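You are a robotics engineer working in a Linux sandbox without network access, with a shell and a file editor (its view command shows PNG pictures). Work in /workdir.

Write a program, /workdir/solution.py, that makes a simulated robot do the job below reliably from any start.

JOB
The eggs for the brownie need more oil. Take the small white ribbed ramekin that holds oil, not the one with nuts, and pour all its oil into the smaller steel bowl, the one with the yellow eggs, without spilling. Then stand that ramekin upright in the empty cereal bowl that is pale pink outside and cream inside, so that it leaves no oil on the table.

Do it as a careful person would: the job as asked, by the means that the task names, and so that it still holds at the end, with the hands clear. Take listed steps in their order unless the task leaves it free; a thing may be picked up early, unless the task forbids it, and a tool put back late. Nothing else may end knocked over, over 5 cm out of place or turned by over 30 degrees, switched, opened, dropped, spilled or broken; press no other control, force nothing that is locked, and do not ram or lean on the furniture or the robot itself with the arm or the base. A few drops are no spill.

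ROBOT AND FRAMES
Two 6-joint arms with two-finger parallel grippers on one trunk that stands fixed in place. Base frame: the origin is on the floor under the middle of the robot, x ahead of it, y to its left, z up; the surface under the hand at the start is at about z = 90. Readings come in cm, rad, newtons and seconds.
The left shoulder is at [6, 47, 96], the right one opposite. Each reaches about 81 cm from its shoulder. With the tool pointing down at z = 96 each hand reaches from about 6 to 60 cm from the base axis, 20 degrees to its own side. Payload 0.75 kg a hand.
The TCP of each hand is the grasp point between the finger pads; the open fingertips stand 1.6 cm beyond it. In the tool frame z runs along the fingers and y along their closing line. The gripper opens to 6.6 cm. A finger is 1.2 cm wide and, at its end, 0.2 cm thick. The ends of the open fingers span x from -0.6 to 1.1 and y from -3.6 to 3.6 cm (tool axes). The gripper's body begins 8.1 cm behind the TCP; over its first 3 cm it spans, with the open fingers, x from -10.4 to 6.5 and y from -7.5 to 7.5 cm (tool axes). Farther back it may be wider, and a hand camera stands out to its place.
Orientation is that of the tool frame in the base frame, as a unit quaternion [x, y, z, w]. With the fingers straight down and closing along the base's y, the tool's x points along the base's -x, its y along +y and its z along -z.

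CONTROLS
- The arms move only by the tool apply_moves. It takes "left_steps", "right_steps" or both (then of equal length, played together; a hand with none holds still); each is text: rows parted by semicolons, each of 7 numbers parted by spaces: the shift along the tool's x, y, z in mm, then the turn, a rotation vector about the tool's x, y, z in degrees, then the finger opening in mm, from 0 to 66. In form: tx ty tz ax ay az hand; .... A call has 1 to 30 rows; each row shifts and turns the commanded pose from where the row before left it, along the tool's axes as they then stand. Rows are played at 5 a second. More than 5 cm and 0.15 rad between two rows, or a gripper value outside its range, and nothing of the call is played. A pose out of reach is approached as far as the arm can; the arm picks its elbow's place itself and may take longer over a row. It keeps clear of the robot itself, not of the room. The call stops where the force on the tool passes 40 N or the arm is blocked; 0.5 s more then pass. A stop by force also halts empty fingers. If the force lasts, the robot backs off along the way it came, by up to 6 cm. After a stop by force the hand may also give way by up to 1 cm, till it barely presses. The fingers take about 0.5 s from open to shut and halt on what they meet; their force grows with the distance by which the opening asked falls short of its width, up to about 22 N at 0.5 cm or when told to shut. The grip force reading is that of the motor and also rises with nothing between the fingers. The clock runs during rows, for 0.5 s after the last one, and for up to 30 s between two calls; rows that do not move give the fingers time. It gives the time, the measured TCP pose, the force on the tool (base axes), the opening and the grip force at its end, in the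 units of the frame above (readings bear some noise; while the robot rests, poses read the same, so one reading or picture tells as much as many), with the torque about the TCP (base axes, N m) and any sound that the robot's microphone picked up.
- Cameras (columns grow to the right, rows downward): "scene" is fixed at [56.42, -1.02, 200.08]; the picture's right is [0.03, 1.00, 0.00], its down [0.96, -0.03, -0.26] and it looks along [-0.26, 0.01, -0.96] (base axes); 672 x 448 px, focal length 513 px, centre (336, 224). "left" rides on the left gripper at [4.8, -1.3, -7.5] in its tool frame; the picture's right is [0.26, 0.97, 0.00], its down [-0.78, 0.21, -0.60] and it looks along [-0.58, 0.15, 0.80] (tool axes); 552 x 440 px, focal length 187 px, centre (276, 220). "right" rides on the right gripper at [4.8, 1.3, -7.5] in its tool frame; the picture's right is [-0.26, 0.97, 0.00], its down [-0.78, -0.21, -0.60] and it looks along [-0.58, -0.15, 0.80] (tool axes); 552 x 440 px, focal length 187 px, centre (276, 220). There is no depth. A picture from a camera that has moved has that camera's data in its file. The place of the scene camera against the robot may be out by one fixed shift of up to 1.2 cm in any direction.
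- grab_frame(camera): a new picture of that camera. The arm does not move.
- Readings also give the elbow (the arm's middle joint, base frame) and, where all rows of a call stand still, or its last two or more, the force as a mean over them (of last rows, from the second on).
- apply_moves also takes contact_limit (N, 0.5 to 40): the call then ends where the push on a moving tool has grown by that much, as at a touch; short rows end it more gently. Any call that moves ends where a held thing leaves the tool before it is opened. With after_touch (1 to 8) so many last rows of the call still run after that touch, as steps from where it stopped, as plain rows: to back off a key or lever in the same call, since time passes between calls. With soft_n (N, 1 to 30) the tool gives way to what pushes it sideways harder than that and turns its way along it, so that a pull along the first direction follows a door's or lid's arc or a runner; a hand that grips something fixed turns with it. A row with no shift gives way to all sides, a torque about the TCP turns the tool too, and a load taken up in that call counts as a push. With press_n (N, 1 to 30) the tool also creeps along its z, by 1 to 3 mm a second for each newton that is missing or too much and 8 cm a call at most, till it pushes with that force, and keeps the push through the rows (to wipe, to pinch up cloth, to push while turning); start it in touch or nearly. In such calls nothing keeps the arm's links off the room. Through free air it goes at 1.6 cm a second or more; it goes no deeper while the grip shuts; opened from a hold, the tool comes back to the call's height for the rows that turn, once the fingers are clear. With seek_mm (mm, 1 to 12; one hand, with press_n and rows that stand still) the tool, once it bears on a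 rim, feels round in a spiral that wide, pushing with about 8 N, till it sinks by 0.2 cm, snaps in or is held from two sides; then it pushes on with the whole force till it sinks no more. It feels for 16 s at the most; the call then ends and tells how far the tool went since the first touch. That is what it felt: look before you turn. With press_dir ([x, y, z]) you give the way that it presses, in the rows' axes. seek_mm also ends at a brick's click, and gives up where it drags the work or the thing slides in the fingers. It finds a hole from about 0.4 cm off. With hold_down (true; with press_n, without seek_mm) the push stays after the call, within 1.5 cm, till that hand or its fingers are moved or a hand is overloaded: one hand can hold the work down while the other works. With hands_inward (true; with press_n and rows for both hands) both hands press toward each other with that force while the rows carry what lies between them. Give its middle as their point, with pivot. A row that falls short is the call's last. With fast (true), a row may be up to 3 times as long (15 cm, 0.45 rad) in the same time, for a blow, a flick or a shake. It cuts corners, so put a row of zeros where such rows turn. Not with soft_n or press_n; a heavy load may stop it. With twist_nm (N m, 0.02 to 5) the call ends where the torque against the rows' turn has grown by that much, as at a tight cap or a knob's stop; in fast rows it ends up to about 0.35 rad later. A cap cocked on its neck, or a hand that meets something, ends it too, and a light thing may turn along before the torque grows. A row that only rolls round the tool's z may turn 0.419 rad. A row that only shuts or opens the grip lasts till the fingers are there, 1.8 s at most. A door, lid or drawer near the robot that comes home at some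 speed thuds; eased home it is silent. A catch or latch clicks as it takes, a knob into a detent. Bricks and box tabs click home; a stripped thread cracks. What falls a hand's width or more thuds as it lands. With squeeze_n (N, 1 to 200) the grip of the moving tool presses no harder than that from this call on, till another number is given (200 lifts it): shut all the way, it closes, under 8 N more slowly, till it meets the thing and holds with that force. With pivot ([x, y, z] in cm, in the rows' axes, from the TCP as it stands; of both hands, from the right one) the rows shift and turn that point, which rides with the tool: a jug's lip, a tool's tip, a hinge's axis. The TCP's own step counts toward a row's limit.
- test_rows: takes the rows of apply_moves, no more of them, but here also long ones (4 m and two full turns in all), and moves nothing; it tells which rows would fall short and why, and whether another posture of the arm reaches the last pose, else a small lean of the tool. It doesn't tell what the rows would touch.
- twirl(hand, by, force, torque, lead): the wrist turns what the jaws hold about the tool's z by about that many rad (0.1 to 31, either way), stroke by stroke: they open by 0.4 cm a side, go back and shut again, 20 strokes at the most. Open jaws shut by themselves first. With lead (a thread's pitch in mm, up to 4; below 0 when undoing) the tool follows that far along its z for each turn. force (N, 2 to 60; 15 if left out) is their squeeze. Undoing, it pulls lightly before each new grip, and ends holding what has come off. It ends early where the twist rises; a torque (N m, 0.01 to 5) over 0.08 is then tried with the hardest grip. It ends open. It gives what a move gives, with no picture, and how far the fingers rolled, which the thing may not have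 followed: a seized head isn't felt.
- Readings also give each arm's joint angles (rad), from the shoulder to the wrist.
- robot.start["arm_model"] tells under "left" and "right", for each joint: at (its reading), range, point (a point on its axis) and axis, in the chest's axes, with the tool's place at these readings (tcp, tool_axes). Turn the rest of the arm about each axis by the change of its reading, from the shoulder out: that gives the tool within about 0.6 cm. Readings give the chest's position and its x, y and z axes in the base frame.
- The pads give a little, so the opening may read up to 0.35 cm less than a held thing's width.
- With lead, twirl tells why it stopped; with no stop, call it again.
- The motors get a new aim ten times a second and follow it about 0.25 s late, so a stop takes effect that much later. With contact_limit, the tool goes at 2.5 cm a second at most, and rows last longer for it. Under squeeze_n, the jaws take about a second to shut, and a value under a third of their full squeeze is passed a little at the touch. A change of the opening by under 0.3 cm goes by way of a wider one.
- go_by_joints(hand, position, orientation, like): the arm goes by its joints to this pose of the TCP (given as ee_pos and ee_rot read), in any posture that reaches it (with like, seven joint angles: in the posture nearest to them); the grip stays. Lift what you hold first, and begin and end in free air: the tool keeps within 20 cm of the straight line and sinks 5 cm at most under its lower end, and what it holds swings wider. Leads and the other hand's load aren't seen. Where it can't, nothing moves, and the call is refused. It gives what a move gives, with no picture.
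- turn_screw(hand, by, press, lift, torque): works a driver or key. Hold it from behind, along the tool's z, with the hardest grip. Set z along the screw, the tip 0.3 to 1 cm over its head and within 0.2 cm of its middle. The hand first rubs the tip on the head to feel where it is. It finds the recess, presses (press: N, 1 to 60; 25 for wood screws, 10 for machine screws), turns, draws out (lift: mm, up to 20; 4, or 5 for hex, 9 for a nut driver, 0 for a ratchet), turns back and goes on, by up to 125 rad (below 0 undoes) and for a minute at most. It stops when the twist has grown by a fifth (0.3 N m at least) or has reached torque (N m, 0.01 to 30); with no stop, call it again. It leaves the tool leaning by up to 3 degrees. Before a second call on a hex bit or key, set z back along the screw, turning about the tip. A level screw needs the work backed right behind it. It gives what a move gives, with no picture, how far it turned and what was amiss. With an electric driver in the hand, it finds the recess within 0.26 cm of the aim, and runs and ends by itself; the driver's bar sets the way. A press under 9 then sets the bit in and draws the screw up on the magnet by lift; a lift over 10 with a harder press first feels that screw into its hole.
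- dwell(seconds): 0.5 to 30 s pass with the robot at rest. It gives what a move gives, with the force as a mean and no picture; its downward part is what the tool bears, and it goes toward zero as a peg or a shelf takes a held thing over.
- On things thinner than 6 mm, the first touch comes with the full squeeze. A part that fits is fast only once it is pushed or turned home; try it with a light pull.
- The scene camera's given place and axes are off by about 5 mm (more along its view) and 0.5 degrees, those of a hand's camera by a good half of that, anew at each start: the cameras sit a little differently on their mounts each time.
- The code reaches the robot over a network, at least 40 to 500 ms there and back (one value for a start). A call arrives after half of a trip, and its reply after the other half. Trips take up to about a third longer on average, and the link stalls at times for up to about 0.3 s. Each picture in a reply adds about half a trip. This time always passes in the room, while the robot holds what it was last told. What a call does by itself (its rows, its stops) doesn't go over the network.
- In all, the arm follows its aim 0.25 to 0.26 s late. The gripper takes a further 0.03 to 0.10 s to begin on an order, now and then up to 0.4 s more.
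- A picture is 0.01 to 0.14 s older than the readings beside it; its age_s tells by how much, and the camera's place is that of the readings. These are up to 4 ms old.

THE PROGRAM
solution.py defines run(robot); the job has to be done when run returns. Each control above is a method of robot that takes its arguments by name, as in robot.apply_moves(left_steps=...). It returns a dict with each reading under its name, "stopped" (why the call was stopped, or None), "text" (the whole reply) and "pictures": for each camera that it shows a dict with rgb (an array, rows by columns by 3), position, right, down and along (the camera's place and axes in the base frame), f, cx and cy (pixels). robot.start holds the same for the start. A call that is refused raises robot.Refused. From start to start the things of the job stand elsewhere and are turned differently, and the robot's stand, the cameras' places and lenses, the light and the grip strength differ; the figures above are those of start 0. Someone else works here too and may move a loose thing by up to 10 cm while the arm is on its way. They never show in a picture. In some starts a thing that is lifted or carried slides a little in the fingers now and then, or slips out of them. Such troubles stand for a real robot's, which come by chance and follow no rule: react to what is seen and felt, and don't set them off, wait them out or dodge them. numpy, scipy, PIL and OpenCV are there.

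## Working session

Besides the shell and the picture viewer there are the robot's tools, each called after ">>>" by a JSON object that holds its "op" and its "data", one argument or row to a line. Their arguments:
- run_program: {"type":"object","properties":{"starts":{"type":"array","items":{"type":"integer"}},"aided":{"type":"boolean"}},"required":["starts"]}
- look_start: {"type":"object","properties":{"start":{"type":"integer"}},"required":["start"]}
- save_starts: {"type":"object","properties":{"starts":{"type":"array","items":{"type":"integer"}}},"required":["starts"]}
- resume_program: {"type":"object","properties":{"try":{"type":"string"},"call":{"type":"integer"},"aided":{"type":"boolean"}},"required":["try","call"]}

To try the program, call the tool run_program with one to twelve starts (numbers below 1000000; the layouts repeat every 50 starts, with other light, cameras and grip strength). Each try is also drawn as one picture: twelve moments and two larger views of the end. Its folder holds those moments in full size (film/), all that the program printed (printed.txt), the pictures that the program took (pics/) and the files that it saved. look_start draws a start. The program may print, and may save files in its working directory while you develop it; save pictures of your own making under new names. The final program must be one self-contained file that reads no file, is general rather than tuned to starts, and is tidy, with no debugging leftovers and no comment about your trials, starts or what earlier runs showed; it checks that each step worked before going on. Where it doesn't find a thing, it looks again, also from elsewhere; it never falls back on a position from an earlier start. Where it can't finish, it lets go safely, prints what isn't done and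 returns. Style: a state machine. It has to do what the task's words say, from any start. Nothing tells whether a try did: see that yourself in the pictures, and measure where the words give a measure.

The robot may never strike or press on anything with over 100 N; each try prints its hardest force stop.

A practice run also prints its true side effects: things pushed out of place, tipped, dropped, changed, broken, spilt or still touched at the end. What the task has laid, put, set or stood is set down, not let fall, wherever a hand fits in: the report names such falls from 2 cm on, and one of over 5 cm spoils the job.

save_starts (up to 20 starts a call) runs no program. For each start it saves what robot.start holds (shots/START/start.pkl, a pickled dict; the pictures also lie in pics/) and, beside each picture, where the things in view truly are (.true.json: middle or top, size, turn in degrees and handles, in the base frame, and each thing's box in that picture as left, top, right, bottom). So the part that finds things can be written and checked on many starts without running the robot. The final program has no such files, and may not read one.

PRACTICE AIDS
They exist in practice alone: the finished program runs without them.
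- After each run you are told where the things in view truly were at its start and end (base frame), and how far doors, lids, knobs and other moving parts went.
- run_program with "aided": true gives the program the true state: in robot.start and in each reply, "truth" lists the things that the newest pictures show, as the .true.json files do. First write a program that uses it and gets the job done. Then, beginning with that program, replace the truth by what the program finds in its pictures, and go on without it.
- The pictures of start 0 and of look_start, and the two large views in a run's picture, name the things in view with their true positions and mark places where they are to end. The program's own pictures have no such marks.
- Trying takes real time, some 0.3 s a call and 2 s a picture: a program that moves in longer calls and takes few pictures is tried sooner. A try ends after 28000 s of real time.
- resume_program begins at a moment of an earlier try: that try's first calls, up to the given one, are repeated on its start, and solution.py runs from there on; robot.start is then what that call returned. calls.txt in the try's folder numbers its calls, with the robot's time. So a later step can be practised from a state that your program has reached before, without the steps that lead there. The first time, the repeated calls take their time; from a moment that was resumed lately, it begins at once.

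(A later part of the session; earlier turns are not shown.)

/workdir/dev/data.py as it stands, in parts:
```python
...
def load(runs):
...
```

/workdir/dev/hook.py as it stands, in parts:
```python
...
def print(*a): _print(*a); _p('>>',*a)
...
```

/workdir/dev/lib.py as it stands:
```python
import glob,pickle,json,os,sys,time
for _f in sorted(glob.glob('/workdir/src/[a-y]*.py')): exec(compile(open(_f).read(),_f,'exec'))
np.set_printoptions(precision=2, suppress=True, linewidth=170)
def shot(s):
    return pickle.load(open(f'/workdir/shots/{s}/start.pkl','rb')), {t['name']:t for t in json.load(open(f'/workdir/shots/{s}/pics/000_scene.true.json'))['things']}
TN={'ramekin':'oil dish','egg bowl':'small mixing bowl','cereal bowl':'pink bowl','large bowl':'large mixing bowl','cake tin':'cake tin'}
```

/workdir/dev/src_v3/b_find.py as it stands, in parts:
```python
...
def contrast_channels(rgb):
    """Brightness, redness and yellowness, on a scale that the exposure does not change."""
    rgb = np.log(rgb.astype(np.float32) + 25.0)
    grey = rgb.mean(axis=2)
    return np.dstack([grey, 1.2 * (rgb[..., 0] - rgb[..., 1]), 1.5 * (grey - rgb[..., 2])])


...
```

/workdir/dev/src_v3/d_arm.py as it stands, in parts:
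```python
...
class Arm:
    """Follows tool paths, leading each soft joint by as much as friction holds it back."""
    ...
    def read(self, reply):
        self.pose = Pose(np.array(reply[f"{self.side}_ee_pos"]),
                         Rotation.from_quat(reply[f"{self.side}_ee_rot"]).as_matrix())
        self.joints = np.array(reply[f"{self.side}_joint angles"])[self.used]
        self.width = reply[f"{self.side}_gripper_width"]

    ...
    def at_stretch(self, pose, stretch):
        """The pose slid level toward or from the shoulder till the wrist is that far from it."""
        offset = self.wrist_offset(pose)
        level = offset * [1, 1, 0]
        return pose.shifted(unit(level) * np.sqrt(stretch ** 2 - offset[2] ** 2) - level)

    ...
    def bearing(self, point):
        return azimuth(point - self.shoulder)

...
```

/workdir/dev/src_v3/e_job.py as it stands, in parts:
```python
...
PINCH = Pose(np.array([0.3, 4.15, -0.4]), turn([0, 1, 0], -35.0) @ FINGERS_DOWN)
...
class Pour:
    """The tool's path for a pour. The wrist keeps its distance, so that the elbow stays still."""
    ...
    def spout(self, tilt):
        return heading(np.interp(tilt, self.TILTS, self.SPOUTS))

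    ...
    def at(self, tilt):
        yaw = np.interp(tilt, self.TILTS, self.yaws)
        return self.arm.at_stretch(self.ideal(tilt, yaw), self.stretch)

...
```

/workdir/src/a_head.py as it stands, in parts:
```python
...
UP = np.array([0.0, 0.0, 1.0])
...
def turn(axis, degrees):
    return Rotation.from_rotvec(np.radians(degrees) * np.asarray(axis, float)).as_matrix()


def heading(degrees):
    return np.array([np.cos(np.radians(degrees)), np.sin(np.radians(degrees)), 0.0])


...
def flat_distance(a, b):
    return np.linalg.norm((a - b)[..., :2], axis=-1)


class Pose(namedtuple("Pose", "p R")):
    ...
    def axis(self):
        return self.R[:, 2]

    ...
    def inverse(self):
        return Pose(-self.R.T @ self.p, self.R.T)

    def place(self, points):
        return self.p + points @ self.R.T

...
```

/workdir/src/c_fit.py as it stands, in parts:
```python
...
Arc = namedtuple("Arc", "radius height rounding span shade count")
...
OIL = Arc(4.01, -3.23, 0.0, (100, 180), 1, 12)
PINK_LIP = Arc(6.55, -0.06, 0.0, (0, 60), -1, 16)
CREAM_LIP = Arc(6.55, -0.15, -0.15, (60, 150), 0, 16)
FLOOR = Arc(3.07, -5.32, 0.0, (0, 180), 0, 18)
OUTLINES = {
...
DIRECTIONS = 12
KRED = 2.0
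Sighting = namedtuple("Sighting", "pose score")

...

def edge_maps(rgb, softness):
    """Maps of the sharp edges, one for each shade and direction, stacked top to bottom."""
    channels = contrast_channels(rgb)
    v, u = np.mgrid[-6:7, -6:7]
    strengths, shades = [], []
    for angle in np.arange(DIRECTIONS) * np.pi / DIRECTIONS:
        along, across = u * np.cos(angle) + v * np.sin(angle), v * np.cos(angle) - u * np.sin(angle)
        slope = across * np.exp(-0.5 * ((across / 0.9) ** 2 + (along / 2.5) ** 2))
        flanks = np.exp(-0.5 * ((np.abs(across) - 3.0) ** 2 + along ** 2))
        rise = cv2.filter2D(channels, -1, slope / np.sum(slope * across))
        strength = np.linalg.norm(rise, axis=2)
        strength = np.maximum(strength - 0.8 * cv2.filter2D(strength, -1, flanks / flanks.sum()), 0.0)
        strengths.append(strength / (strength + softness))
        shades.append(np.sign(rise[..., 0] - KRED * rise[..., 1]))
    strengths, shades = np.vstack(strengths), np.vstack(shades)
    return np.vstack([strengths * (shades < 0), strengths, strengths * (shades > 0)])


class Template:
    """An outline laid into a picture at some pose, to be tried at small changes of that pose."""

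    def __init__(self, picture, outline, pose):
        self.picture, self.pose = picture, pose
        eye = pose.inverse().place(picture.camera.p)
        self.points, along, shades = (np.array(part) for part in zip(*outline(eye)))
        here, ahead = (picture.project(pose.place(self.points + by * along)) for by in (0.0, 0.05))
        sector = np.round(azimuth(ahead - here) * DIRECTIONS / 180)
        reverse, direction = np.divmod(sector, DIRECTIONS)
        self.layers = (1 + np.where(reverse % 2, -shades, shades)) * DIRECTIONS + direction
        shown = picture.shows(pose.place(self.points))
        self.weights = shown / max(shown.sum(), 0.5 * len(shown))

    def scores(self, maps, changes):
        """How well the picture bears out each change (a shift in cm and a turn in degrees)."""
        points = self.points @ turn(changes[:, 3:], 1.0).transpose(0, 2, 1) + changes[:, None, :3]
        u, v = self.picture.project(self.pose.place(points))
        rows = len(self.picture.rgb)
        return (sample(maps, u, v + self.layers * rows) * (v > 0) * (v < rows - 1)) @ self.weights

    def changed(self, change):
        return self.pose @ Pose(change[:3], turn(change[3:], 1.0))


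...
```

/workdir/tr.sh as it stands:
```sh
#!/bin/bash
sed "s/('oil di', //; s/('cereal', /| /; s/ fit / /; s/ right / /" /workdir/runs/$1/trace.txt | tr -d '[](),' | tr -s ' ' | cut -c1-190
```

View /workdir/dev/g.png

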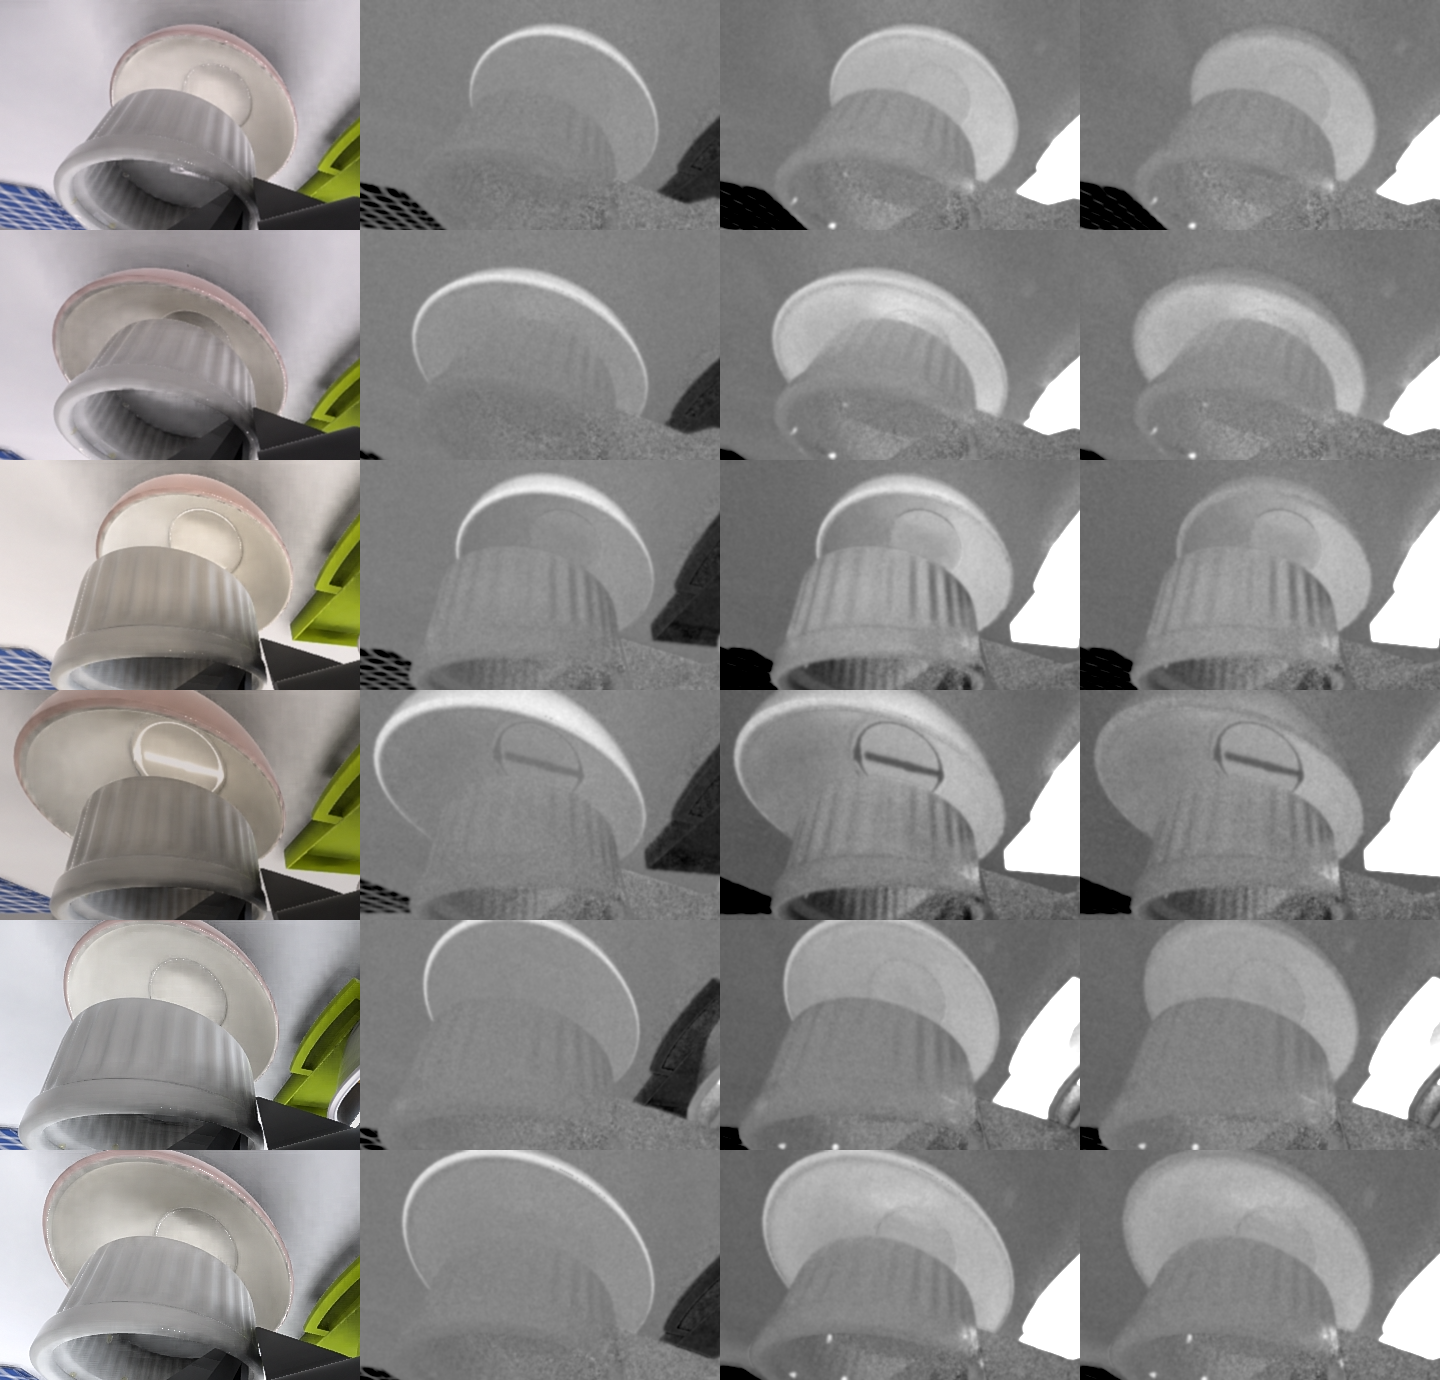

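```bash
cd /workdir && python3 - <<'E'
p='src/c_fit.py'; s=open(p).read()
a=s.index('def edge_maps'); b=s.index('class Template')
s=s[:a]+'''def edge_maps(rgb, softness):
    """Maps of the sharp edges, one for each direction and shade, stacked top to bottom."""
    channels = contrast_channels(rgb)
    v, u = np.mgrid[-6:7, -6:7]
    maps = []
    for angle in np.arange(DIRECTIONS) * np.pi / DIRECTIONS:
        along, across = u * np.cos(angle) + v * np.sin(angle), v * np.cos(angle) - u * np.sin(angle)
        slope = across * np.exp(-0.5 * ((across / 0.9) ** 2 + (along / 2.5) ** 2))
        flanks = np.exp(-0.5 * ((np.abs(across) - 3.0) ** 2 + along ** 2))
        rise = cv2.filter2D(channels, -1, slope / np.sum(slope * across))
        lighter, redder, edge = rise[..., 0], rise[..., 1], np.linalg.norm(rise, axis=2)
        edge -= 0.8 * cv2.filter2D(edge, -1, flanks / flanks.sum())
        maps += [redder, edge * (lighter < 0), edge, edge * (lighter > 0), -redder]
    maps = np.maximum(np.vstack(maps), 0.0)
    return maps / (maps + softness)


'''+s[b:]
s=s.replace('KRED = 2.0\n','')
s=s.replace('self.layers = (1 + np.where(reverse % 2, -shades, shades)) * DIRECTIONS + direction','self.layers = 5 * direction + 2 + np.where(reverse % 2, -shades, shades)')
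s=s.replace('''PINK_LIP = Arc(6.55, -0.06, 0.0, (0, 60), -1, 16)
CREAM_LIP = Arc(6.55, -0.15, -0.15, (60, 150), 0, 16)
FLOOR = Arc(3.07, -5.32, 0.0, (0, 180), 0, 18)''','''PINK_LIP = Arc(6.55, -0.06, 0.0, (0, 70), -2, 28)
CREAM_LIP = Arc(6.55, -0.15, -0.15, (70, 150), 0, 12)
FLOOR = Arc(3.07, -5.32, 0.0, (0, 180), 0, 14)''')
open(p,'w').write(s)
E
cd dev; python3 t_bowl.py 010_start5,010_start3,010_start14
```

```text
010_start5 11 old 0.46 new 0.62 err [-0.15 -0.01  0.25] tilt 8.3 6 ax [ 4.9 -1.1] false [(0.0, 7.0), (0.41, 14.7), (0.18, 8.8), (0.62, 0.0)]
010_start5 13 old 0.38 new 0.66 err [0.04 0.02 0.07] tilt 5.9 4 ax [ 4.5 -1.1] false [(0.0, 7.0), (0.4, 11.8), (0.18, 7.5), (0.12, 9.3)]
010_start3 11 old 0.40 new 0.62 err [ 0.17 -0.1   0.08] tilt 1.1 2 ax [1.5 0.1] false [(0.0, 7.0), (0.33, 11.3), (0.28, 9.0), (0.61, 0.1)]
010_start3 13 old 0.35 new 0.61 err [ 0.1  -0.    0.09] tilt 2.0 2 ax [ 1.9 -0.5] false [(0.0, 7.0), (0.35, 13.8), (0.29, 11.5), (0.43, 0.4)]
010_start3 16 old 0.50 new 0.63 err [ 0.18 -0.06  0.16] tilt 0.9 2 ax [ 1.1 -0.3] false [(0.0, 7.0), (0.31, 11.5), (0.27, 10.4), (0.32, 2.1)]
010_start3 18 old 0.41 new 0.63 err [0.04 0.02 0.12] tilt 7.7 7 ax [ 2.1 -0.2] false [(0.0, 7.0), (0.34, 12.8), (0.18, 7.2), (0.35, 2.6)]
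010_start14 11 old 0.44 new 0.64 err [ 0.09 -0.16  0.01] tilt 2.1 2 ax [-0.5  1.7] false [(0.0, 7.0), (0.34, 11.7), (0.29, 10.3), (0.66, 0.0)]
010_start14 13 old 0.33 new 0.61 err [ 0.17 -0.08  0.04] tilt 0.4 1 ax [-0.7  1.9] false [(0.0, 7.0), (0.44, 14.0), (0.28, 7.2), (0.5, 0.5)]
010_start14 16 old 0.43 new 0.65 err [ 0.12 -0.12  0.14] tilt 6.5 4 ax [-0.8  1.9] false [(0.0, 7.0), (0.37, 13.1), (0.32, 9.6), (0.64, 0.0)]
010_start14 18 old 0.38 new 0.66 err [0.03 0.05 0.19] tilt 2.6 2 ax [-0.9  0.9] false [(0.0, 7.0), (0.44, 13.8), (0.29, 9.2), (0.63, 0.0)]
```

View /workdir/dev/g.png

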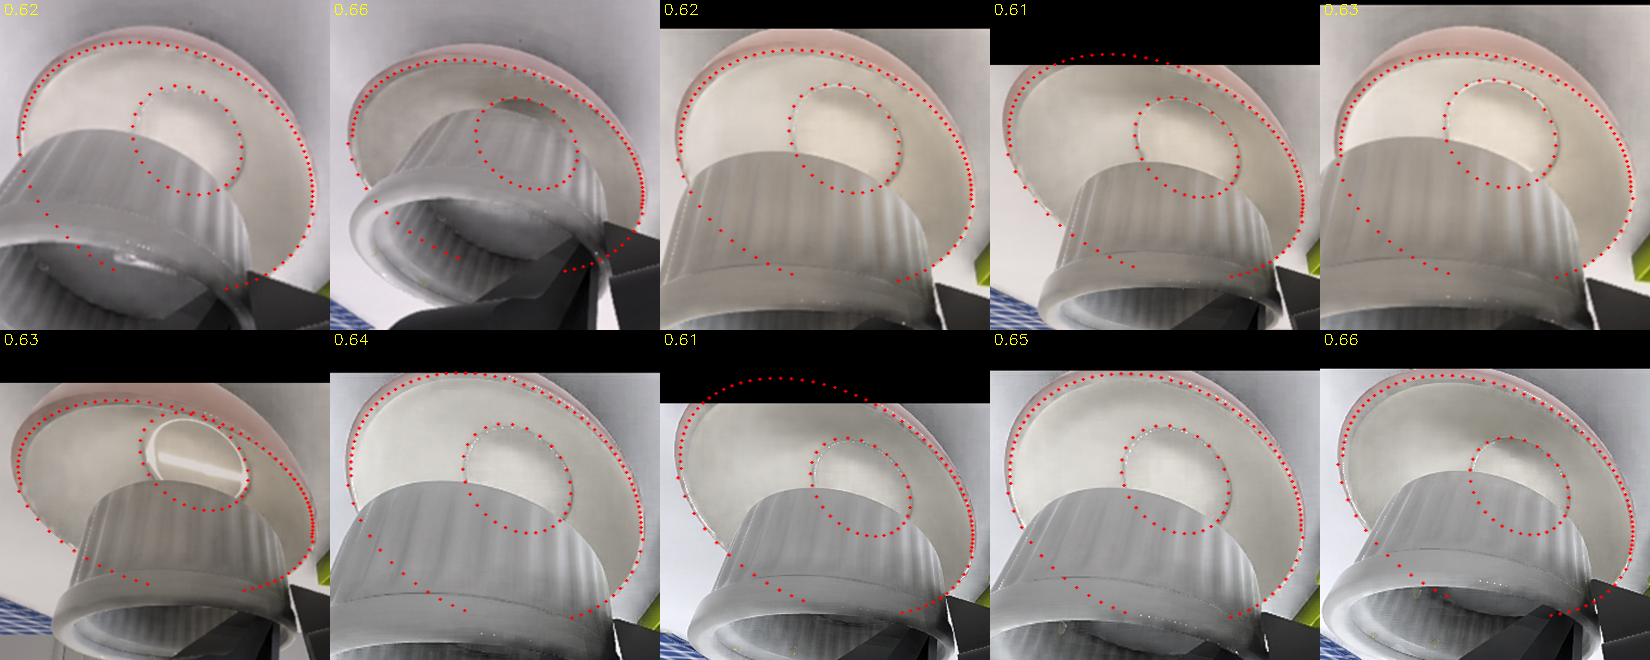

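```bash
cd /workdir && ./tr.sh 010_start5 | sed -n '/== carry/,/== aim/p'; cd dev; python3 - <<'E'
from fitlib import *
L=pickle.load(open('../runs/010_start5/log.pkl','rb'))
for k,a,r in L:
    if k=='grab_frame':
        T={t['name']:t for t in r.get('truth',[])}
        print(a['camera'],[(n,T[n]['centre'],T[n].get('yaw'),T[n].get('tilt'),T[n].get('foot_top_z')) for n in ('small mixing bowl','oil dish') if n in T], [n for n in T if 'fork' in n])
E
cat ../runs/010_start5/printed.txt | tail -20 | cut -c1-600
```

```text
== carry
 pic 19 29.7 -8.8 106.3 4 | 54.6 -14.5 93.1 0
 held 30.26 -10.04 107.8 d -0.03 0. 0.03 ax 4.5 -5.3 sc 0.64 hold 0.15 4.03 -0.73 -0.9 -2.2
 mv 20 r t 40.9 36.4 4.4 105.5 err -0.11 -0.09 0.22 F 11. 16. 5. w 0.56 el 1.05 lead -9 14 -16 1
 pic 21 scene 39.4 3.8 104.8 5 | 54.6 -14.5 93.1 0
 find egg bowl 47.6 10.2 99.6
== pour
 mv 22 r t 44.0 38.3 8. 107.3 err 0.08 0.14 -0.11 F 3. 4. 4. w 0.49 el 1.03 lead -9 9 -16 1
 pic 23 41.2 8.3 105.0 24 | 54.6 -14.5 93.1 0
 held 42.05 6.38 106.51 d 0.04 0.03 -0.31 ax 5.3 -24.3 sc 0.68 hold 0.12 4.13 -0.5 -7.6 -2.8
 mv 25 r t 54.8 45.6 8.7 110.6 err 0.02 -0.11 0.55 F 2. 3. 4. w 0.49 el 0.88 lead -9 12 -16 1
 pic 26 44.8 10.8 105.6 75 | 54.6 -14.5 93.1 0
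 held 47.04 8.11 107.16 d 0.06 0.15 -0.04 ax 30.2 -47.5 sc 0.65 hold 0.01 4.19 -0.36 -6.7 -2.2
 mv 28 r t 64.5 50.7 4.1 110.4 err 0.11 -0.3 1.03 F 5. 5. 6. w 0.48 el 0.90 lead -9 15 -16 1
== drain
 pic 30 46.1 8.0 107.4 120 | 54.6 -14.5 93.1 0
 held 48.99 4.72 107.78 d 0.06 -0.18 -0.1 ax 24.8 -39.9 sc 0.68 hold 0.05 4.17 -0.54 -7.8 -1.8
== level
 mv 32 r t 80.0 36.1 4. 105.7 err -0.25 0.09 0.17 F 3. 5. -7. w 0.43 el 0.87 lead -21 15 -16 1
 pic 33 39.1 3.4 104.6 6 | 54.6 -14.5 93.1 0
 held 39.48 2.1 106.21 d -0.07 -0.1 -0.12 ax 0.4 -4.2 sc 0.71 hold 0.14 4.14 -0.54 -11.5 -3.3
== aim
scene [('small mixing bowl', [48.2, 8.9, 95.0], 90.0, 0, [90.4, 99.6]), ('oil dish', [30.0, -8.7, 92.3], -91.0, 0, [90.0, 94.6])] ['fork']
right [('small mixing bowl', [48.2, 8.9, 95.0], 90.0, 0, [90.4, 99.6]), ('oil dish', [30.0, -8.7, 92.3], -91.0, 0, [90.0, 94.6])] ['fork']
right [('small mixing bowl', [48.2, 8.9, 95.0], 90.0, 0, [90.4, 99.6]), ('oil dish', [30.0, -8.7, 92.3], -91.0, 0, [90.0, 94.6])] ['fork']
right [('small mixing bowl', [48.2, 8.9, 95.0], 90.0, 0, [90.4, 99.6]), ('oil dish', [29.5, -8.4, 92.3], -90.0, 0, [90.0, 94.6])] ['fork']
right [('small mixing bowl', [48.2, 8.9, 95.0], 90.0, 0, [90.4, 99.6]), ('oil dish', [29.5, -8.4, 95.9], -91.0, 3, [93.3, 98.5])] ['fork']
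right [('small mixing bowl', [48.2, 8.9, 95.0], 90.0, 0, [90.4, 99.6]), ('oil dish', [29.7, -8.8, 106.3], -92.0, 4, [103.7, 108.9])] ['fork']
scene [('small mixing bowl', [48.2, 8.9, 95.0], 90.0, 0, [90.4, 99.6]), ('oil dish', [39.4, 3.8, 104.8], -85.0, 5, [102.1, 107.5])] ['fork']
right [('small mixing bowl', [48.2, 8.9, 95.0], 90.0, 0, [90.4, 99.6]), ('oil dish', [41.2, 8.3, 105.0], -85.0, 24, [101.0, 109.0])] ['fork']
right [('small mixing bowl', [48.2, 8.9, 95.0], 90.0, 0, [90.4, 99.6]), ('oil dish', [44.8, 10.8, 105.6], -136.0, 75, [99.0, 112.3])] ['fork']
right [('small mixing bowl', [48.3, 8.9, 95.0], 89.0, 0, [90.3, 99.7]), ('oil dish', [46.1, 8.0, 107.4], -154.0, 120, [101.6, 113.1])] ['fork']
right [('small mixing bowl', [48.3, 9.0, 95.0], 92.0, 0, [90.4, 99.6]), ('oil dish', [39.1, 3.4, 104.6], -87.0, 6, [101.7, 107.5])] ['fork']
scene [('small mixing bowl', [48.3, 9.0, 95.0], 92.0, 0, [90.4, 99.6]), ('oil dish', [39.1, 3.4, 104.7], -87.0, 6, [101.8, 107.6])] ['fork']
right [('small mixing bowl', [48.3, 9.0, 95.0], 92.0, 0, [90.4, 99.6]), ('oil dish', [53.2, -15.9, 101.9], -118.0, 6, [99.0, 104.9])] ['fork']
right [('small mixing bowl', [48.3, 9.0, 95.0], 92.0, 0, [90.4, 99.6]), ('oil dish', [53.5, -14.8, 98.5], -118.0, 4, [95.8, 101.2])] ['fork']
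right [('small mixing bowl', [48.3, 9.0, 95.0], 92.0, 0, [90.4, 99.6]), ('oil dish', [54.4, -14.2, 94.4], -117.0, 5, [91.7, 97.0])] ['fork']
right [('small mixing bowl', [48.3, 9.0, 95.0], 92.0, 0, [90.4, 99.6]), ('oil dish', [54.3, -14.2, 94.1], -118.0, 2, [91.6, 96.5])] ['fork']
right [('small mixing bowl', [48.3, 9.0, 95.0], 92.0, 0, [90.4, 99.6]), ('oil dish', [54.3, -14.2, 94.1], -117.0, 2, [91.6, 96.5])] ['fork']
```

```bash
cd /workdir && ls runs/010_start5 runs/010_start5/film; cd dev; cat > t_pour2.py <<'E'
from lib import *
class R: start=shot(5)[0]
arm=Arm(R,'right')
print('span',arm.span,'hand',arm.hand_length)
for bowl in ([48.2,8.9,99.6],[48.2,3.9,99.6],[53.2,13.9,99.6]):
  for pitch in (0,-8,-16):
    hold=Pose(PINCH.p,turn([0,1,0],-pitch)@PINCH.R)
    b=np.array(bowl)
    try: P=Pour(arm,b,hold)
    except Setback as e: print(bowl,pitch,e); continue
    print(bowl,pitch,'stretch %.1f'%P.stretch,P.yaws)
    for t in P.TILTS:
        T=P.at(t); H=T@hold.inverse(); sp=H.place(4.5*P.spout(t))
        pts=dict(tcp=[0,0,0],cam=[4.8,1.3,-7.5],bm=[0,-7.5,-9],bp=[0,7.5,-9],back=[-10.4,0,-9],wr=[0,0,-arm.hand_length])
        print('  ',t,'spout',(sp-b).round(1),'axis el %.0f'%np.degrees(np.arcsin(T.axis[2])),' '.join('%s r%.1f z%.1f'%(k,flat_distance(T.place(np.array(v)),b),T.place(np.array(v))[2]-b[2]) for k,v in pts.items()))
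E
python3 t_pour2.py
```

```text
runs/010_start5:
calls.txt
film
film.png
log.pkl
pics
printed.txt
solution.py
trace.txt

runs/010_start5/film:
00_0s.png
01_11s.png
02_16s.png
03_27s.png
04_41s.png
05_50s.png
06_60s.png
07_76s.png
08_90s.png
09_102s.png
10_109s.png
11_120s.png
span 60.58334776166636 hand 19.97117172326149
[48.2, 8.9, 99.6] 0 stretch 56.3 [ 15.  15.  15.   6.  -7. -17. -34.]
   0.0 spout [-6.9 -9.   7.5] axis el -55 tcp r12.8 z7.1 cam r19.5 z10.5 bm r12.9 z14.5 bp r21.9 z14.5 back r11.2 z20.4 wr r21.5 z23.5
   20.0 spout [-5.1 -5.3  6.7] axis el -39 tcp r10.5 z8.9 cam r16.3 z10.4 bm r10.2 z12.8 bp r18.8 z16.4 back r7.5 z22.3 wr r19.7 z21.5
   40.0 spout [-2.6 -1.8  5. ] axis el -22 tcp r8.0 z9.6 cam r12.6 z9.1 bm r7.4 z9.5 bp r14.9 z16.3 back r3.7 z21.4 wr r17.9 z16.9
   60.0 spout [-1.7 -0.6  4. ] axis el -10 tcp r6.0 z11.0 cam r11.3 z10.3 bm r7.5 z6.8 bp r11.5 z18.3 back r5.9 z19.0 wr r18.1 z14.5
   80.0 spout [-1.3 -0.1  3.5] axis el -1 tcp r3.1 z11.9 cam r10.1 z12.1 bm r8.1 z4.9 bp r9.1 z19.4 back r10.6 z14.9 wr r19.1 z12.4
   100.0 spout [-1.3 -0.1  3.5] axis el 8 tcp r0.9 z12.1 cam r9.9 z12.8 bm r8.8 z3.4 bp r10.8 z18.2 back r13.8 z9.8 wr r20.6 z9.2
   125.0 spout [-1.2 -0.   4.5] axis el 20 tcp r3.9 z11.6 cam r11.2 z12.5 bm r9.2 z2.6 bp r15.1 z14.4 back r14.8 z3.3 wr r21.8 z4.7
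[48.2, 8.9, 99.6] -8 stretch 58.0 [ -2.  -2.  -2.   1. -10. -19. -35.]
   0.0 spout [ -8.4 -12.1   7.5] axis el -63 tcp r12.8 z7.1 cam r20.3 z11.6 bm r15.3 z15.1 bp r20.5 z15.1 back r8.6 z19.8 wr r21.2 z24.9
   20.0 spout [-6.  -7.   6.7] axis el -47 tcp r9.4 z8.9 cam r16.5 z11.6 bm r11.8 z13.7 bp r17.6 z17.3 back r5.7 z22.2 wr r19.3 z23.5
   40.0 spout [-2.6 -1.8  5. ] axis el -28 tcp r7.2 z9.6 cam r12.0 z10.2 bm r7.5 z10.5 bp r13.8 z17.3 back r2.0 z21.7 wr r16.7 z19.1
   60.0 spout [-1.6 -0.5  4. ] axis el -15 tcp r5.8 z11.0 cam r10.7 z11.1 bm r7.3 z7.6 bp r10.5 z19.1 back r5.2 z19.5 wr r17.1 z16.2
   80.0 spout [-1.2 -0.   3.5] axis el -4 tcp r3.0 z11.9 cam r9.6 z12.4 bm r8.0 z5.3 bp r8.4 z19.7 back r10.4 z15.2 wr r18.6 z13.2
   100.0 spout [-1.3 -0.1  3.5] axis el 9 tcp r0.9 z12.1 cam r9.9 z12.6 bm r8.6 z3.3 bp r10.8 z18.1 back r13.7 z9.9 wr r20.5 z9.0
   125.0 spout [-1.2 -0.   4.5] axis el 25 tcp r3.9 z11.6 cam r11.6 z11.7 bm r8.9 z2.0 bp r15.3 z13.8 back r14.6 z3.2 wr r21.5 z3.4
[48.2, 8.9, 99.6] -16 stretch 59.8 [ -7.  -7.  -7.  -3. -12. -21. -36.]
   0.0 spout [ -9.3 -13.6   7.5] axis el -71 tcp r13.5 z7.1 cam r20.6 z12.6 bm r15.9 z15.6 bp r19.8 z15.6 back r7.4 z19.0 wr r19.8 z26.0
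   20.0 spout [-6.7 -8.2  6.7] axis el -54 tcp r9.6 z8.9 cam r16.7 z12.8 bm r12.3 z14.4 bp r16.9 z18.0 back r4.7 z21.8 wr r18.2 z25.1
   40.0 spout [-3.  -2.3  5. ] axis el -35 tcp r6.9 z9.6 cam r11.9 z11.3 bm r7.6 z11.4 bp r13.1 z18.2 back r0.8 z21.9 wr r15.6 z21.1
   60.0 spout [-1.6 -0.5  4. ] axis el -20 tcp r5.7 z11.0 cam r10.2 z11.9 bm r7.2 z8.3 bp r9.5 z19.8 back r4.9 z19.7 wr r16.1 z17.8
   80.0 spout [-1.3 -0.1  3.5] axis el -6 tcp r3.0 z11.9 cam r9.4 z12.7 bm r7.9 z5.6 bp r7.8 z20.0 back r10.3 z15.4 wr r18.3 z13.9
   100.0 spout [-1.2 -0.   3.5] axis el 9 tcp r0.9 z12.1 cam r9.9 z12.4 bm r8.4 z3.2 bp r10.8 z18.0 back r13.7 z10.0 wr r20.4 z8.8
   125.0 spout [-1.3 -0.1  4.5] axis el 28 tcp r3.9 z11.6 cam r11.9 z11.0 bm r8.5 z1.4 bp r15.5 z13.3 back r14.4 z3.3 wr r21.2 z2.2
[48.2, 3.9, 99.6] 0 stretch 52.7 [ 15.  15.  15.   6.  -7. -17. -33.]
   0.0 spout [-7.4 -8.9  7.5] axis el -55 tcp r12.9 z7.1 cam r19.8 z10.5 bm r13.2 z14.5 bp r22.0 z14.5 back r11.2 z20.4 wr r21.8 z23.5
   20.0 spout [-5.5 -5.2  6.7] axis el -39 tcp r10.6 z8.9 cam r16.5 z10.4 bm r10.4 z12.8 bp r18.9 z16.4 back r7.6 z22.3 wr r19.9 z21.5
   40.0 spout [-2.7 -1.7  5. ] axis el -22 tcp r8.0 z9.6 cam r12.6 z9.1 bm r7.4 z9.5 bp r14.9 z16.3 back r3.7 z21.4 wr r17.9 z16.9
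   60.0 spout [-1.7 -0.5  4. ] axis el -10 tcp r5.9 z11.0 cam r11.3 z10.3 bm r7.5 z6.8 bp r11.5 z18.3 back r5.9 z19.0 wr r18.1 z14.5
   80.0 spout [-1.3 -0.   3.5] axis el -1 tcp r3.0 z11.9 cam r10.0 z12.1 bm r8.1 z4.9 bp r9.1 z19.4 back r10.6 z14.9 wr r19.0 z12.4
   100.0 spout [-1.3 -0.   3.5] axis el 8 tcp r0.9 z12.1 cam r9.8 z12.8 bm r8.7 z3.4 bp r10.8 z18.2 back r13.8 z9.8 wr r20.6 z9.2
   125.0 spout [-1.3 -0.1  4.5] axis el 20 tcp r3.9 z11.6 cam r11.3 z12.5 bm r9.4 z2.6 bp r15.1 z14.4 back r14.7 z3.3 wr r21.9 z4.7
[48.2, 3.9, 99.6] -8 stretch 55.1 [ 15.  15.  15.   6.  -6. -16. -32.]
   0.0 spout [-7.6 -9.3  7.5] axis el -63 tcp r13.2 z7.1 cam r19.6 z11.6 bm r12.5 z15.1 bp r21.6 z15.1 back r10.8 z19.8 wr r20.1 z24.9
   20.0 spout [-5.7 -5.5  6.7] axis el -47 tcp r10.8 z8.9 cam r16.4 z11.6 bm r9.8 z13.7 bp r18.5 z17.3 back r7.1 z22.2 wr r18.2 z23.5
   40.0 spout [-2.7 -1.7  5. ] axis el -28 tcp r8.0 z9.6 cam r12.2 z10.2 bm r6.9 z10.5 bp r14.2 z17.3 back r2.2 z21.7 wr r16.4 z19.1
   60.0 spout [-1.6 -0.4  4. ] axis el -15 tcp r5.9 z11.0 cam r10.7 z11.1 bm r7.2 z7.6 bp r10.5 z19.1 back r5.1 z19.5 wr r17.0 z16.2
   80.0 spout [-1.4 -0.1  3.5] axis el -4 tcp r3.1 z11.9 cam r9.8 z12.4 bm r8.0 z5.3 bp r8.5 z19.7 back r10.4 z15.2 wr r18.6 z13.2
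   100.0 spout [-1.3 -0.1  3.5] axis el 9 tcp r1.0 z12.1 cam r9.9 z12.6 bm r8.6 z3.3 bp r10.8 z18.1 back r13.7 z9.9 wr r20.5 z9.0
   125.0 spout [-1.3 -0.1  4.5] axis el 25 tcp r3.8 z11.6 cam r11.7 z11.7 bm r8.9 z2.0 bp r15.3 z13.8 back r14.5 z3.2 wr r21.5 z3.4
[48.2, 3.9, 99.6] -16 stretch 57.1 [  5.   5.   5.   3.  -8. -18. -33.]
   0.0 spout [ -8.6 -11.2   7.5] axis el -71 tcp r13.3 z7.1 cam r19.9 z12.6 bm r13.5 z15.6 bp r20.6 z15.6 back r8.9 z19.0 wr r18.9 z26.0
   20.0 spout [-6.3 -6.5  6.7] axis el -54 tcp r10.3 z8.9 cam r16.3 z12.8 bm r10.4 z14.4 bp r17.6 z18.0 back r5.8 z21.8 wr r17.1 z25.1
   40.0 spout [-2.7 -1.6  5. ] axis el -35 tcp r7.5 z9.6 cam r11.6 z11.3 bm r6.6 z11.4 bp r13.2 z18.2 back r1.3 z21.9 wr r14.8 z21.1
   60.0 spout [-1.7 -0.5  4. ] axis el -20 tcp r5.9 z11.0 cam r10.2 z11.9 bm r7.0 z8.3 bp r9.5 z19.8 back r4.7 z19.7 wr r16.0 z17.8
   80.0 spout [-1.4 -0.1  3.5] axis el -6 tcp r3.1 z11.9 cam r9.4 z12.7 bm r7.9 z5.6 bp r7.8 z20.0 back r10.2 z15.4 wr r18.3 z13.9
   100.0 spout [-1.2  0.   3.5] axis el 9 tcp r0.8 z12.1 cam r9.8 z12.4 bm r8.4 z3.2 bp r10.8 z18.0 back r13.7 z10.0 wr r20.4 z8.8
   125.0 spout [-1.3 -0.1  4.5] axis el 28 tcp r3.9 z11.6 cam r11.9 z11.0 bm r8.5 z1.4 bp r15.4 z13.3 back r14.3 z3.3 wr r21.2 z2.2
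[53.2, 13.9, 99.6] 0 stretch 59.8 [  1.   1.   1. -18. -30. -30. -44.]
   0.0 spout [ -9.3 -13.1   7.5] axis el -55 tcp r14.4 z7.1 cam r22.4 z10.5 bm r17.7 z14.5 bp r22.9 z14.5 back r11.6 z20.4 wr r25.0 z23.5
   20.0 spout [-7.1 -8.5  6.7] axis el -39 tcp r11.0 z8.9 cam r18.7 z10.4 bm r14.4 z12.8 bp r20.0 z16.4 back r8.9 z22.3 wr r23.2 z21.5
   40.0 spout [-4.3 -4.   5. ] axis el -22 tcp r8.0 z9.6 cam r14.6 z9.1 bm r10.6 z9.5 bp r16.5 z16.3 back r6.5 z21.4 wr r20.9 z16.9
   60.0 spout [-2.6 -1.8  4. ] axis el -10 tcp r5.4 z11.0 cam r12.4 z10.3 bm r9.6 z6.8 bp r12.6 z18.3 back r7.9 z19.0 wr r20.1 z14.5
   80.0 spout [-1.4 -0.1  3.5] axis el -1 tcp r2.8 z11.9 cam r10.4 z12.1 bm r8.6 z4.9 bp r9.5 z19.4 back r11.1 z14.9 wr r19.6 z12.4
   100.0 spout [-1.4 -0.2  3.5] axis el 8 tcp r1.3 z12.1 cam r10.2 z12.8 bm r9.1 z3.4 bp r11.2 z18.2 back r14.1 z9.8 wr r21.0 z9.2
   125.0 spout [-1.4 -0.2  4.5] axis el 20 tcp r4.1 z11.6 cam r11.6 z12.5 bm r9.7 z2.6 bp r15.4 z14.4 back r14.9 z3.3 wr r22.2 z4.7
[53.2, 13.9, 99.6] -8 the egg bowl is out of reach
[53.2, 13.9, 99.6] -16 the egg bowl is out of reach
```

```bash
cd /workdir/dev; python3 - <<'E'
from lib import *
for s in range(20):
    st,T=shot(s)
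    class R: start=st
    a=Arm(R,'right'); l=Arm(R,'left')
    g=lambda n: np.array(T[n].get('centre',T[n].get('top')))
    print(s,a.shoulder.round(1),*[ '%s %s R%.0f L%.0f |'%(n[:4],g(n)[:2],flat_distance(g(n),a.shoulder),flat_distance(g(n),l.shoulder)) for n in ('oil dish','small mixing bowl','pink bowl')], g('cake tin')[:2], [ (t['centre'],t['foot_top_z']) for n,t in T.items() if 'fork' in n])
E
```

```text
0 [  6. -47.  96.] oil  [30.8  9. ] R61 L45 | smal [48.2 13.9] R74 L54 | pink [51.8 -7. ] R61 L71 | [ 41.5 -28.5] [([57.3, 44.4, 98.0], [90.8, 105.2])]
1 [  6. -47.  96.] oil  [36.  -0.3] R56 L56 | smal [53.2  8.9] R73 L61 | pink [ 50.9 -13.2] R56 L75 | [ 46.5 -33.5] [([56.7, 7.1, 95.6], [89.5, 101.7])]
2 [  6. -47.  96.] oil  [30.3  1.4] R54 L52 | smal [48.2  3.9] R66 L60 | pink [ 54.9 -16. ] R58 L80 | [ 41.5 -38.5] [([51.7, 2.1, 95.6], [89.5, 101.7])]
3 [  6. -47.  96.] oil  [35.8 -0.9] R55 L56 | smal [53.2  8.9] R73 L61 | pink [ 61.6 -12.5] R65 L81 | [ 46.5 -33.5] [([62.3, 39.4, 98.0], [90.8, 105.2])]
4 [  6. -47.  96.] oil  [30.  -1.2] R52 L54 | smal [48.2  8.9] R70 L57 | pink [ 57.3 -12.4] R62 L78 | [ 41.5 -33.5] [([57.3, 39.4, 98.0], [90.8, 105.2])]
5 [  6. -47.  96.] oil  [30.  -8.7] R45 L61 | smal [48.2  8.9] R70 L57 | pink [ 54.6 -14.5] R58 L78 | [ 41.5 -33.5] [([51.7, 7.1, 95.6], [89.5, 101.7])]
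6 [  6. -47.  96.] oil  [ 35.  -12.5] R45 L66 | smal [53.2  3.9] R69 L64 | pink [ 59.5 -16.5] R62 L83 | [ 46.5 -38.5] [([56.7, 2.1, 95.6], [89.5, 101.7])]
7 [  6. -47.  96.] oil  [30.4  9. ] R61 L45 | smal [48.2  3.9] R66 L60 | pink [ 48.1 -18.1] R51 L78 | [ 41.5 -38.5] [([51.7, 2.1, 95.6], [89.5, 101.7])]
8 [  6. -47.  96.] oil  [37.2  1. ] R57 L56 | smal [53.2  8.9] R73 L61 | pink [ 49.1 -14.4] R54 L75 | [ 46.5 -33.5] [([62.3, 39.4, 98.0], [90.8, 105.2])]
9 [  6. -47.  96.] oil  [35.4 -6.2] R50 L61 | smal [53.2  3.9] R69 L64 | pink [ 49.4 -19. ] R52 L79 | [ 46.5 -38.5] [([56.7, 2.1, 95.6], [89.5, 101.7])]
10 [  6. -47.  96.] oil  [33.1 -8.7] R47 L62 | smal [48.2  8.9] R70 L57 | pink [ 48.2 -12. ] R55 L73 | [ 41.5 -33.5] [([51.7, 7.1, 95.6], [89.5, 101.7])]
11 [  6. -47.  96.] oil  [32.2  1. ] R55 L53 | smal [48.2  8.9] R70 L57 | pink [ 58.9 -13.4] R63 L80 | [ 41.5 -33.5] [([57.3, 39.4, 98.0], [90.8, 105.2])]
12 [  6. -47.  96.] oil  [32.2  6. ] R59 L49 | smal [48.2 13.9] R74 L54 | pink [42.7 -8.4] R53 L66 | [ 41.5 -28.5] [([57.3, 44.4, 98.0], [90.8, 105.2])]
13 [  6. -47.  96.] oil  [31.1  3.4] R56 L50 | smal [48.2  8.9] R70 L57 | pink [ 44.1 -13.3] R51 L71 | [ 41.5 -33.5] [([57.3, 39.4, 98.0], [90.8, 105.2])]
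14 [  6. -47.  96.] oil  [32.2  1. ] R55 L53 | smal [48.2  8.9] R70 L57 | pink [ 53.2 -13.4] R58 L77 | [ 41.5 -33.5] [([57.3, 39.4, 98.0], [90.8, 105.2])]
15 [  6. -47.  96.] oil  [35.9  6.9] R62 L50 | smal [53.2  8.9] R73 L61 | pink [ 43.7 -13.9] R50 L72 | [ 46.5 -33.5] [([62.3, 39.4, 98.0], [90.8, 105.2])]
16 [  6. -47.  96.] oil  [35.2  0.8] R56 L55 | smal [53.2  8.9] R73 L61 | pink [ 53.5 -11.7] R59 L76 | [ 46.5 -33.5] [([62.3, 39.4, 98.0], [90.8, 105.2])]
17 [  6. -47.  96.] oil  [30.7 -4.8] R49 L57 | smal [48.2  8.9] R70 L57 | pink [ 49.8 -14.5] R55 L75 | [ 41.5 -33.5] [([51.7, 7.1, 95.6], [89.5, 101.7])]
18 [  6. -47.  96.] oil  [30.7 10.5] R63 L44 | smal [48.2 13.9] R74 L54 | pink [40.3 -6.8] R53 L64 | [ 41.5 -28.5] [([57.3, 44.4, 98.0], [90.8, 105.2])]
19 [  6. -47.  96.] oil  [33.1 -9.8] R46 L63 | smal [48.2  8.9] R70 L57 | pink [ 52.5 -13. ] R58 L76 | [ 41.5 -33.5] [([57.3, 39.4, 98.0], [90.8, 105.2])]
```

```bash
cd /workdir/dev; python3 - <<'E'
from lib import *
class R: start=shot(5)[0]
arm=Arm(R,'right'); b=np.array([53.2,13.9,99.6]); br=arm.bearing(b)
for pitch in (5,0,-8,-16):
  hold=Pose(PINCH.p,turn([0,1,0],-pitch)@PINCH.R)
  for tilt,h in ((40,5),(45,4.5),(60,4),(80,4)):
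    out=[]
    for sp in (-180,-165,-150,-135,-120,-105,-90):
        best=None
        for yaw in range(-60,30,3):
            s=heading(sp); Rm=turn(UP,br+yaw)@turn(np.cross(UP,s),tilt)
            T=Pose(b+h*UP-4.5*Rm@s,Rm)@hold
            T2=arm.at_stretch(T,59.8); d=(T.p-T2.p)@heading(br)
            if best is None or d<best[0]: best=(d,yaw,T.place(np.array([7,0,-8.]))[2]-b[2])
        out.append('%d: %.1f y%d c%.0f'%(sp,*best))
    print(pitch,tilt,' | '.join(out))
E
```

```text
5 40 -180: 2.9 y15 c2 | -165: 3.1 y12 c3 | -150: 3.6 y6 c4 | -135: 4.5 y3 c6 | -120: 5.8 y-3 c8 | -105: 7.7 y-9 c10 | -90: 10.1 y-12 c12
5 45 -180: 1.9 y15 c1 | -165: 2.1 y12 c2 | -150: 2.6 y6 c4 | -135: 3.4 y0 c6 | -120: 4.8 y-6 c7 | -105: 6.7 y-12 c10 | -90: 9.3 y-18 c11
5 60 -180: 0.4 y15 c-0 | -165: 0.3 y9 c1 | -150: 0.4 y3 c3 | -135: 0.9 y-3 c5 | -120: 2.0 y-12 c7 | -105: 3.9 y-24 c10 | -90: 6.5 y-33 c12
5 80 -180: 0.7 y15 c-1 | -165: -0.0 y9 c-0 | -150: -0.7 y3 c2 | -135: -1.1 y-6 c4 | -120: -0.9 y-18 c7 | -105: 0.2 y-30 c10 | -90: 2.1 y-45 c13
0 40 -180: 3.7 y15 c3 | -165: 4.0 y12 c4 | -150: 4.7 y6 c5 | -135: 5.7 y0 c7 | -120: 7.2 y-6 c9 | -105: 9.2 y-12 c10 | -90: 11.7 y-18 c12
0 45 -180: 2.6 y15 c2 | -165: 2.9 y9 c3 | -150: 3.5 y3 c5 | -135: 4.5 y-3 c6 | -120: 6.0 y-9 c8 | -105: 8.1 y-18 c10 | -90: 10.7 y-24 c12
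0 60 -180: 0.4 y15 c0 | -165: 0.5 y9 c2 | -150: 0.8 y0 c3 | -135: 1.5 y-6 c5 | -120: 2.8 y-18 c8 | -105: 4.7 y-27 c10 | -90: 7.2 y-39 c13
0 80 -180: 0.0 y15 c-1 | -165: -0.5 y9 c0 | -150: -1.0 y0 c2 | -135: -1.1 y-12 c5 | -120: -0.6 y-21 c7 | -105: 0.5 y-36 c10 | -90: 2.2 y-51 c13
-8 40 -180: 5.4 y15 c4 | -165: 5.9 y9 c5 | -150: 6.8 y3 c7 | -135: 8.0 y-3 c8 | -120: 9.7 y-12 c10 | -105: 11.7 y-18 c12 | -90: 14.1 y-27 c13
-8 45 -180: 4.0 y15 c3 | -165: 4.5 y9 c4 | -150: 5.3 y0 c6 | -135: 6.5 y-6 c7 | -120: 8.2 y-15 c9 | -105: 10.3 y-24 c11 | -90: 12.7 y-36 c13
-8 60 -180: 0.9 y15 c1 | -165: 1.2 y6 c3 | -150: 1.8 y-3 c4 | -135: 2.7 y-12 c6 | -120: 4.2 y-24 c9 | -105: 6.0 y-36 c11 | -90: 8.3 y-51 c13
-8 80 -180: -0.7 y12 c-0 | -165: -0.9 y6 c1 | -150: -1.0 y-6 c3 | -135: -0.8 y-18 c5 | -120: -0.1 y-30 c8 | -105: 1.0 y-45 c11 | -90: 2.5 y-60 c13
-16 40 -180: 7.5 y18 c6 | -165: 8.2 y9 c7 | -150: 9.2 y0 c8 | -135: 10.6 y-9 c9 | -120: 12.2 y-18 c11 | -105: 14.1 y-27 c13 | -90: 16.3 y-39 c14
-16 45 -180: 5.8 y15 c5 | -165: 6.5 y9 c6 | -150: 7.5 y0 c7 | -135: 8.9 y-12 c9 | -120: 10.5 y-21 c11 | -105: 12.4 y-33 c12 | -90: 14.5 y-48 c14
-16 60 -180: 1.9 y15 c3 | -165: 2.4 y3 c4 | -150: 3.2 y-6 c5 | -135: 4.3 y-18 c7 | -120: 5.7 y-30 c10 | -105: 7.4 y-45 c12 | -90: 9.2 y-60 c14
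-16 80 -180: -1.0 y12 c0 | -165: -0.9 y3 c2 | -150: -0.7 y-9 c4 | -135: -0.2 y-24 c6 | -120: 0.5 y-36 c8 | -105: 1.5 y-51 c11 | -90: 3.0 y-60 c13
```

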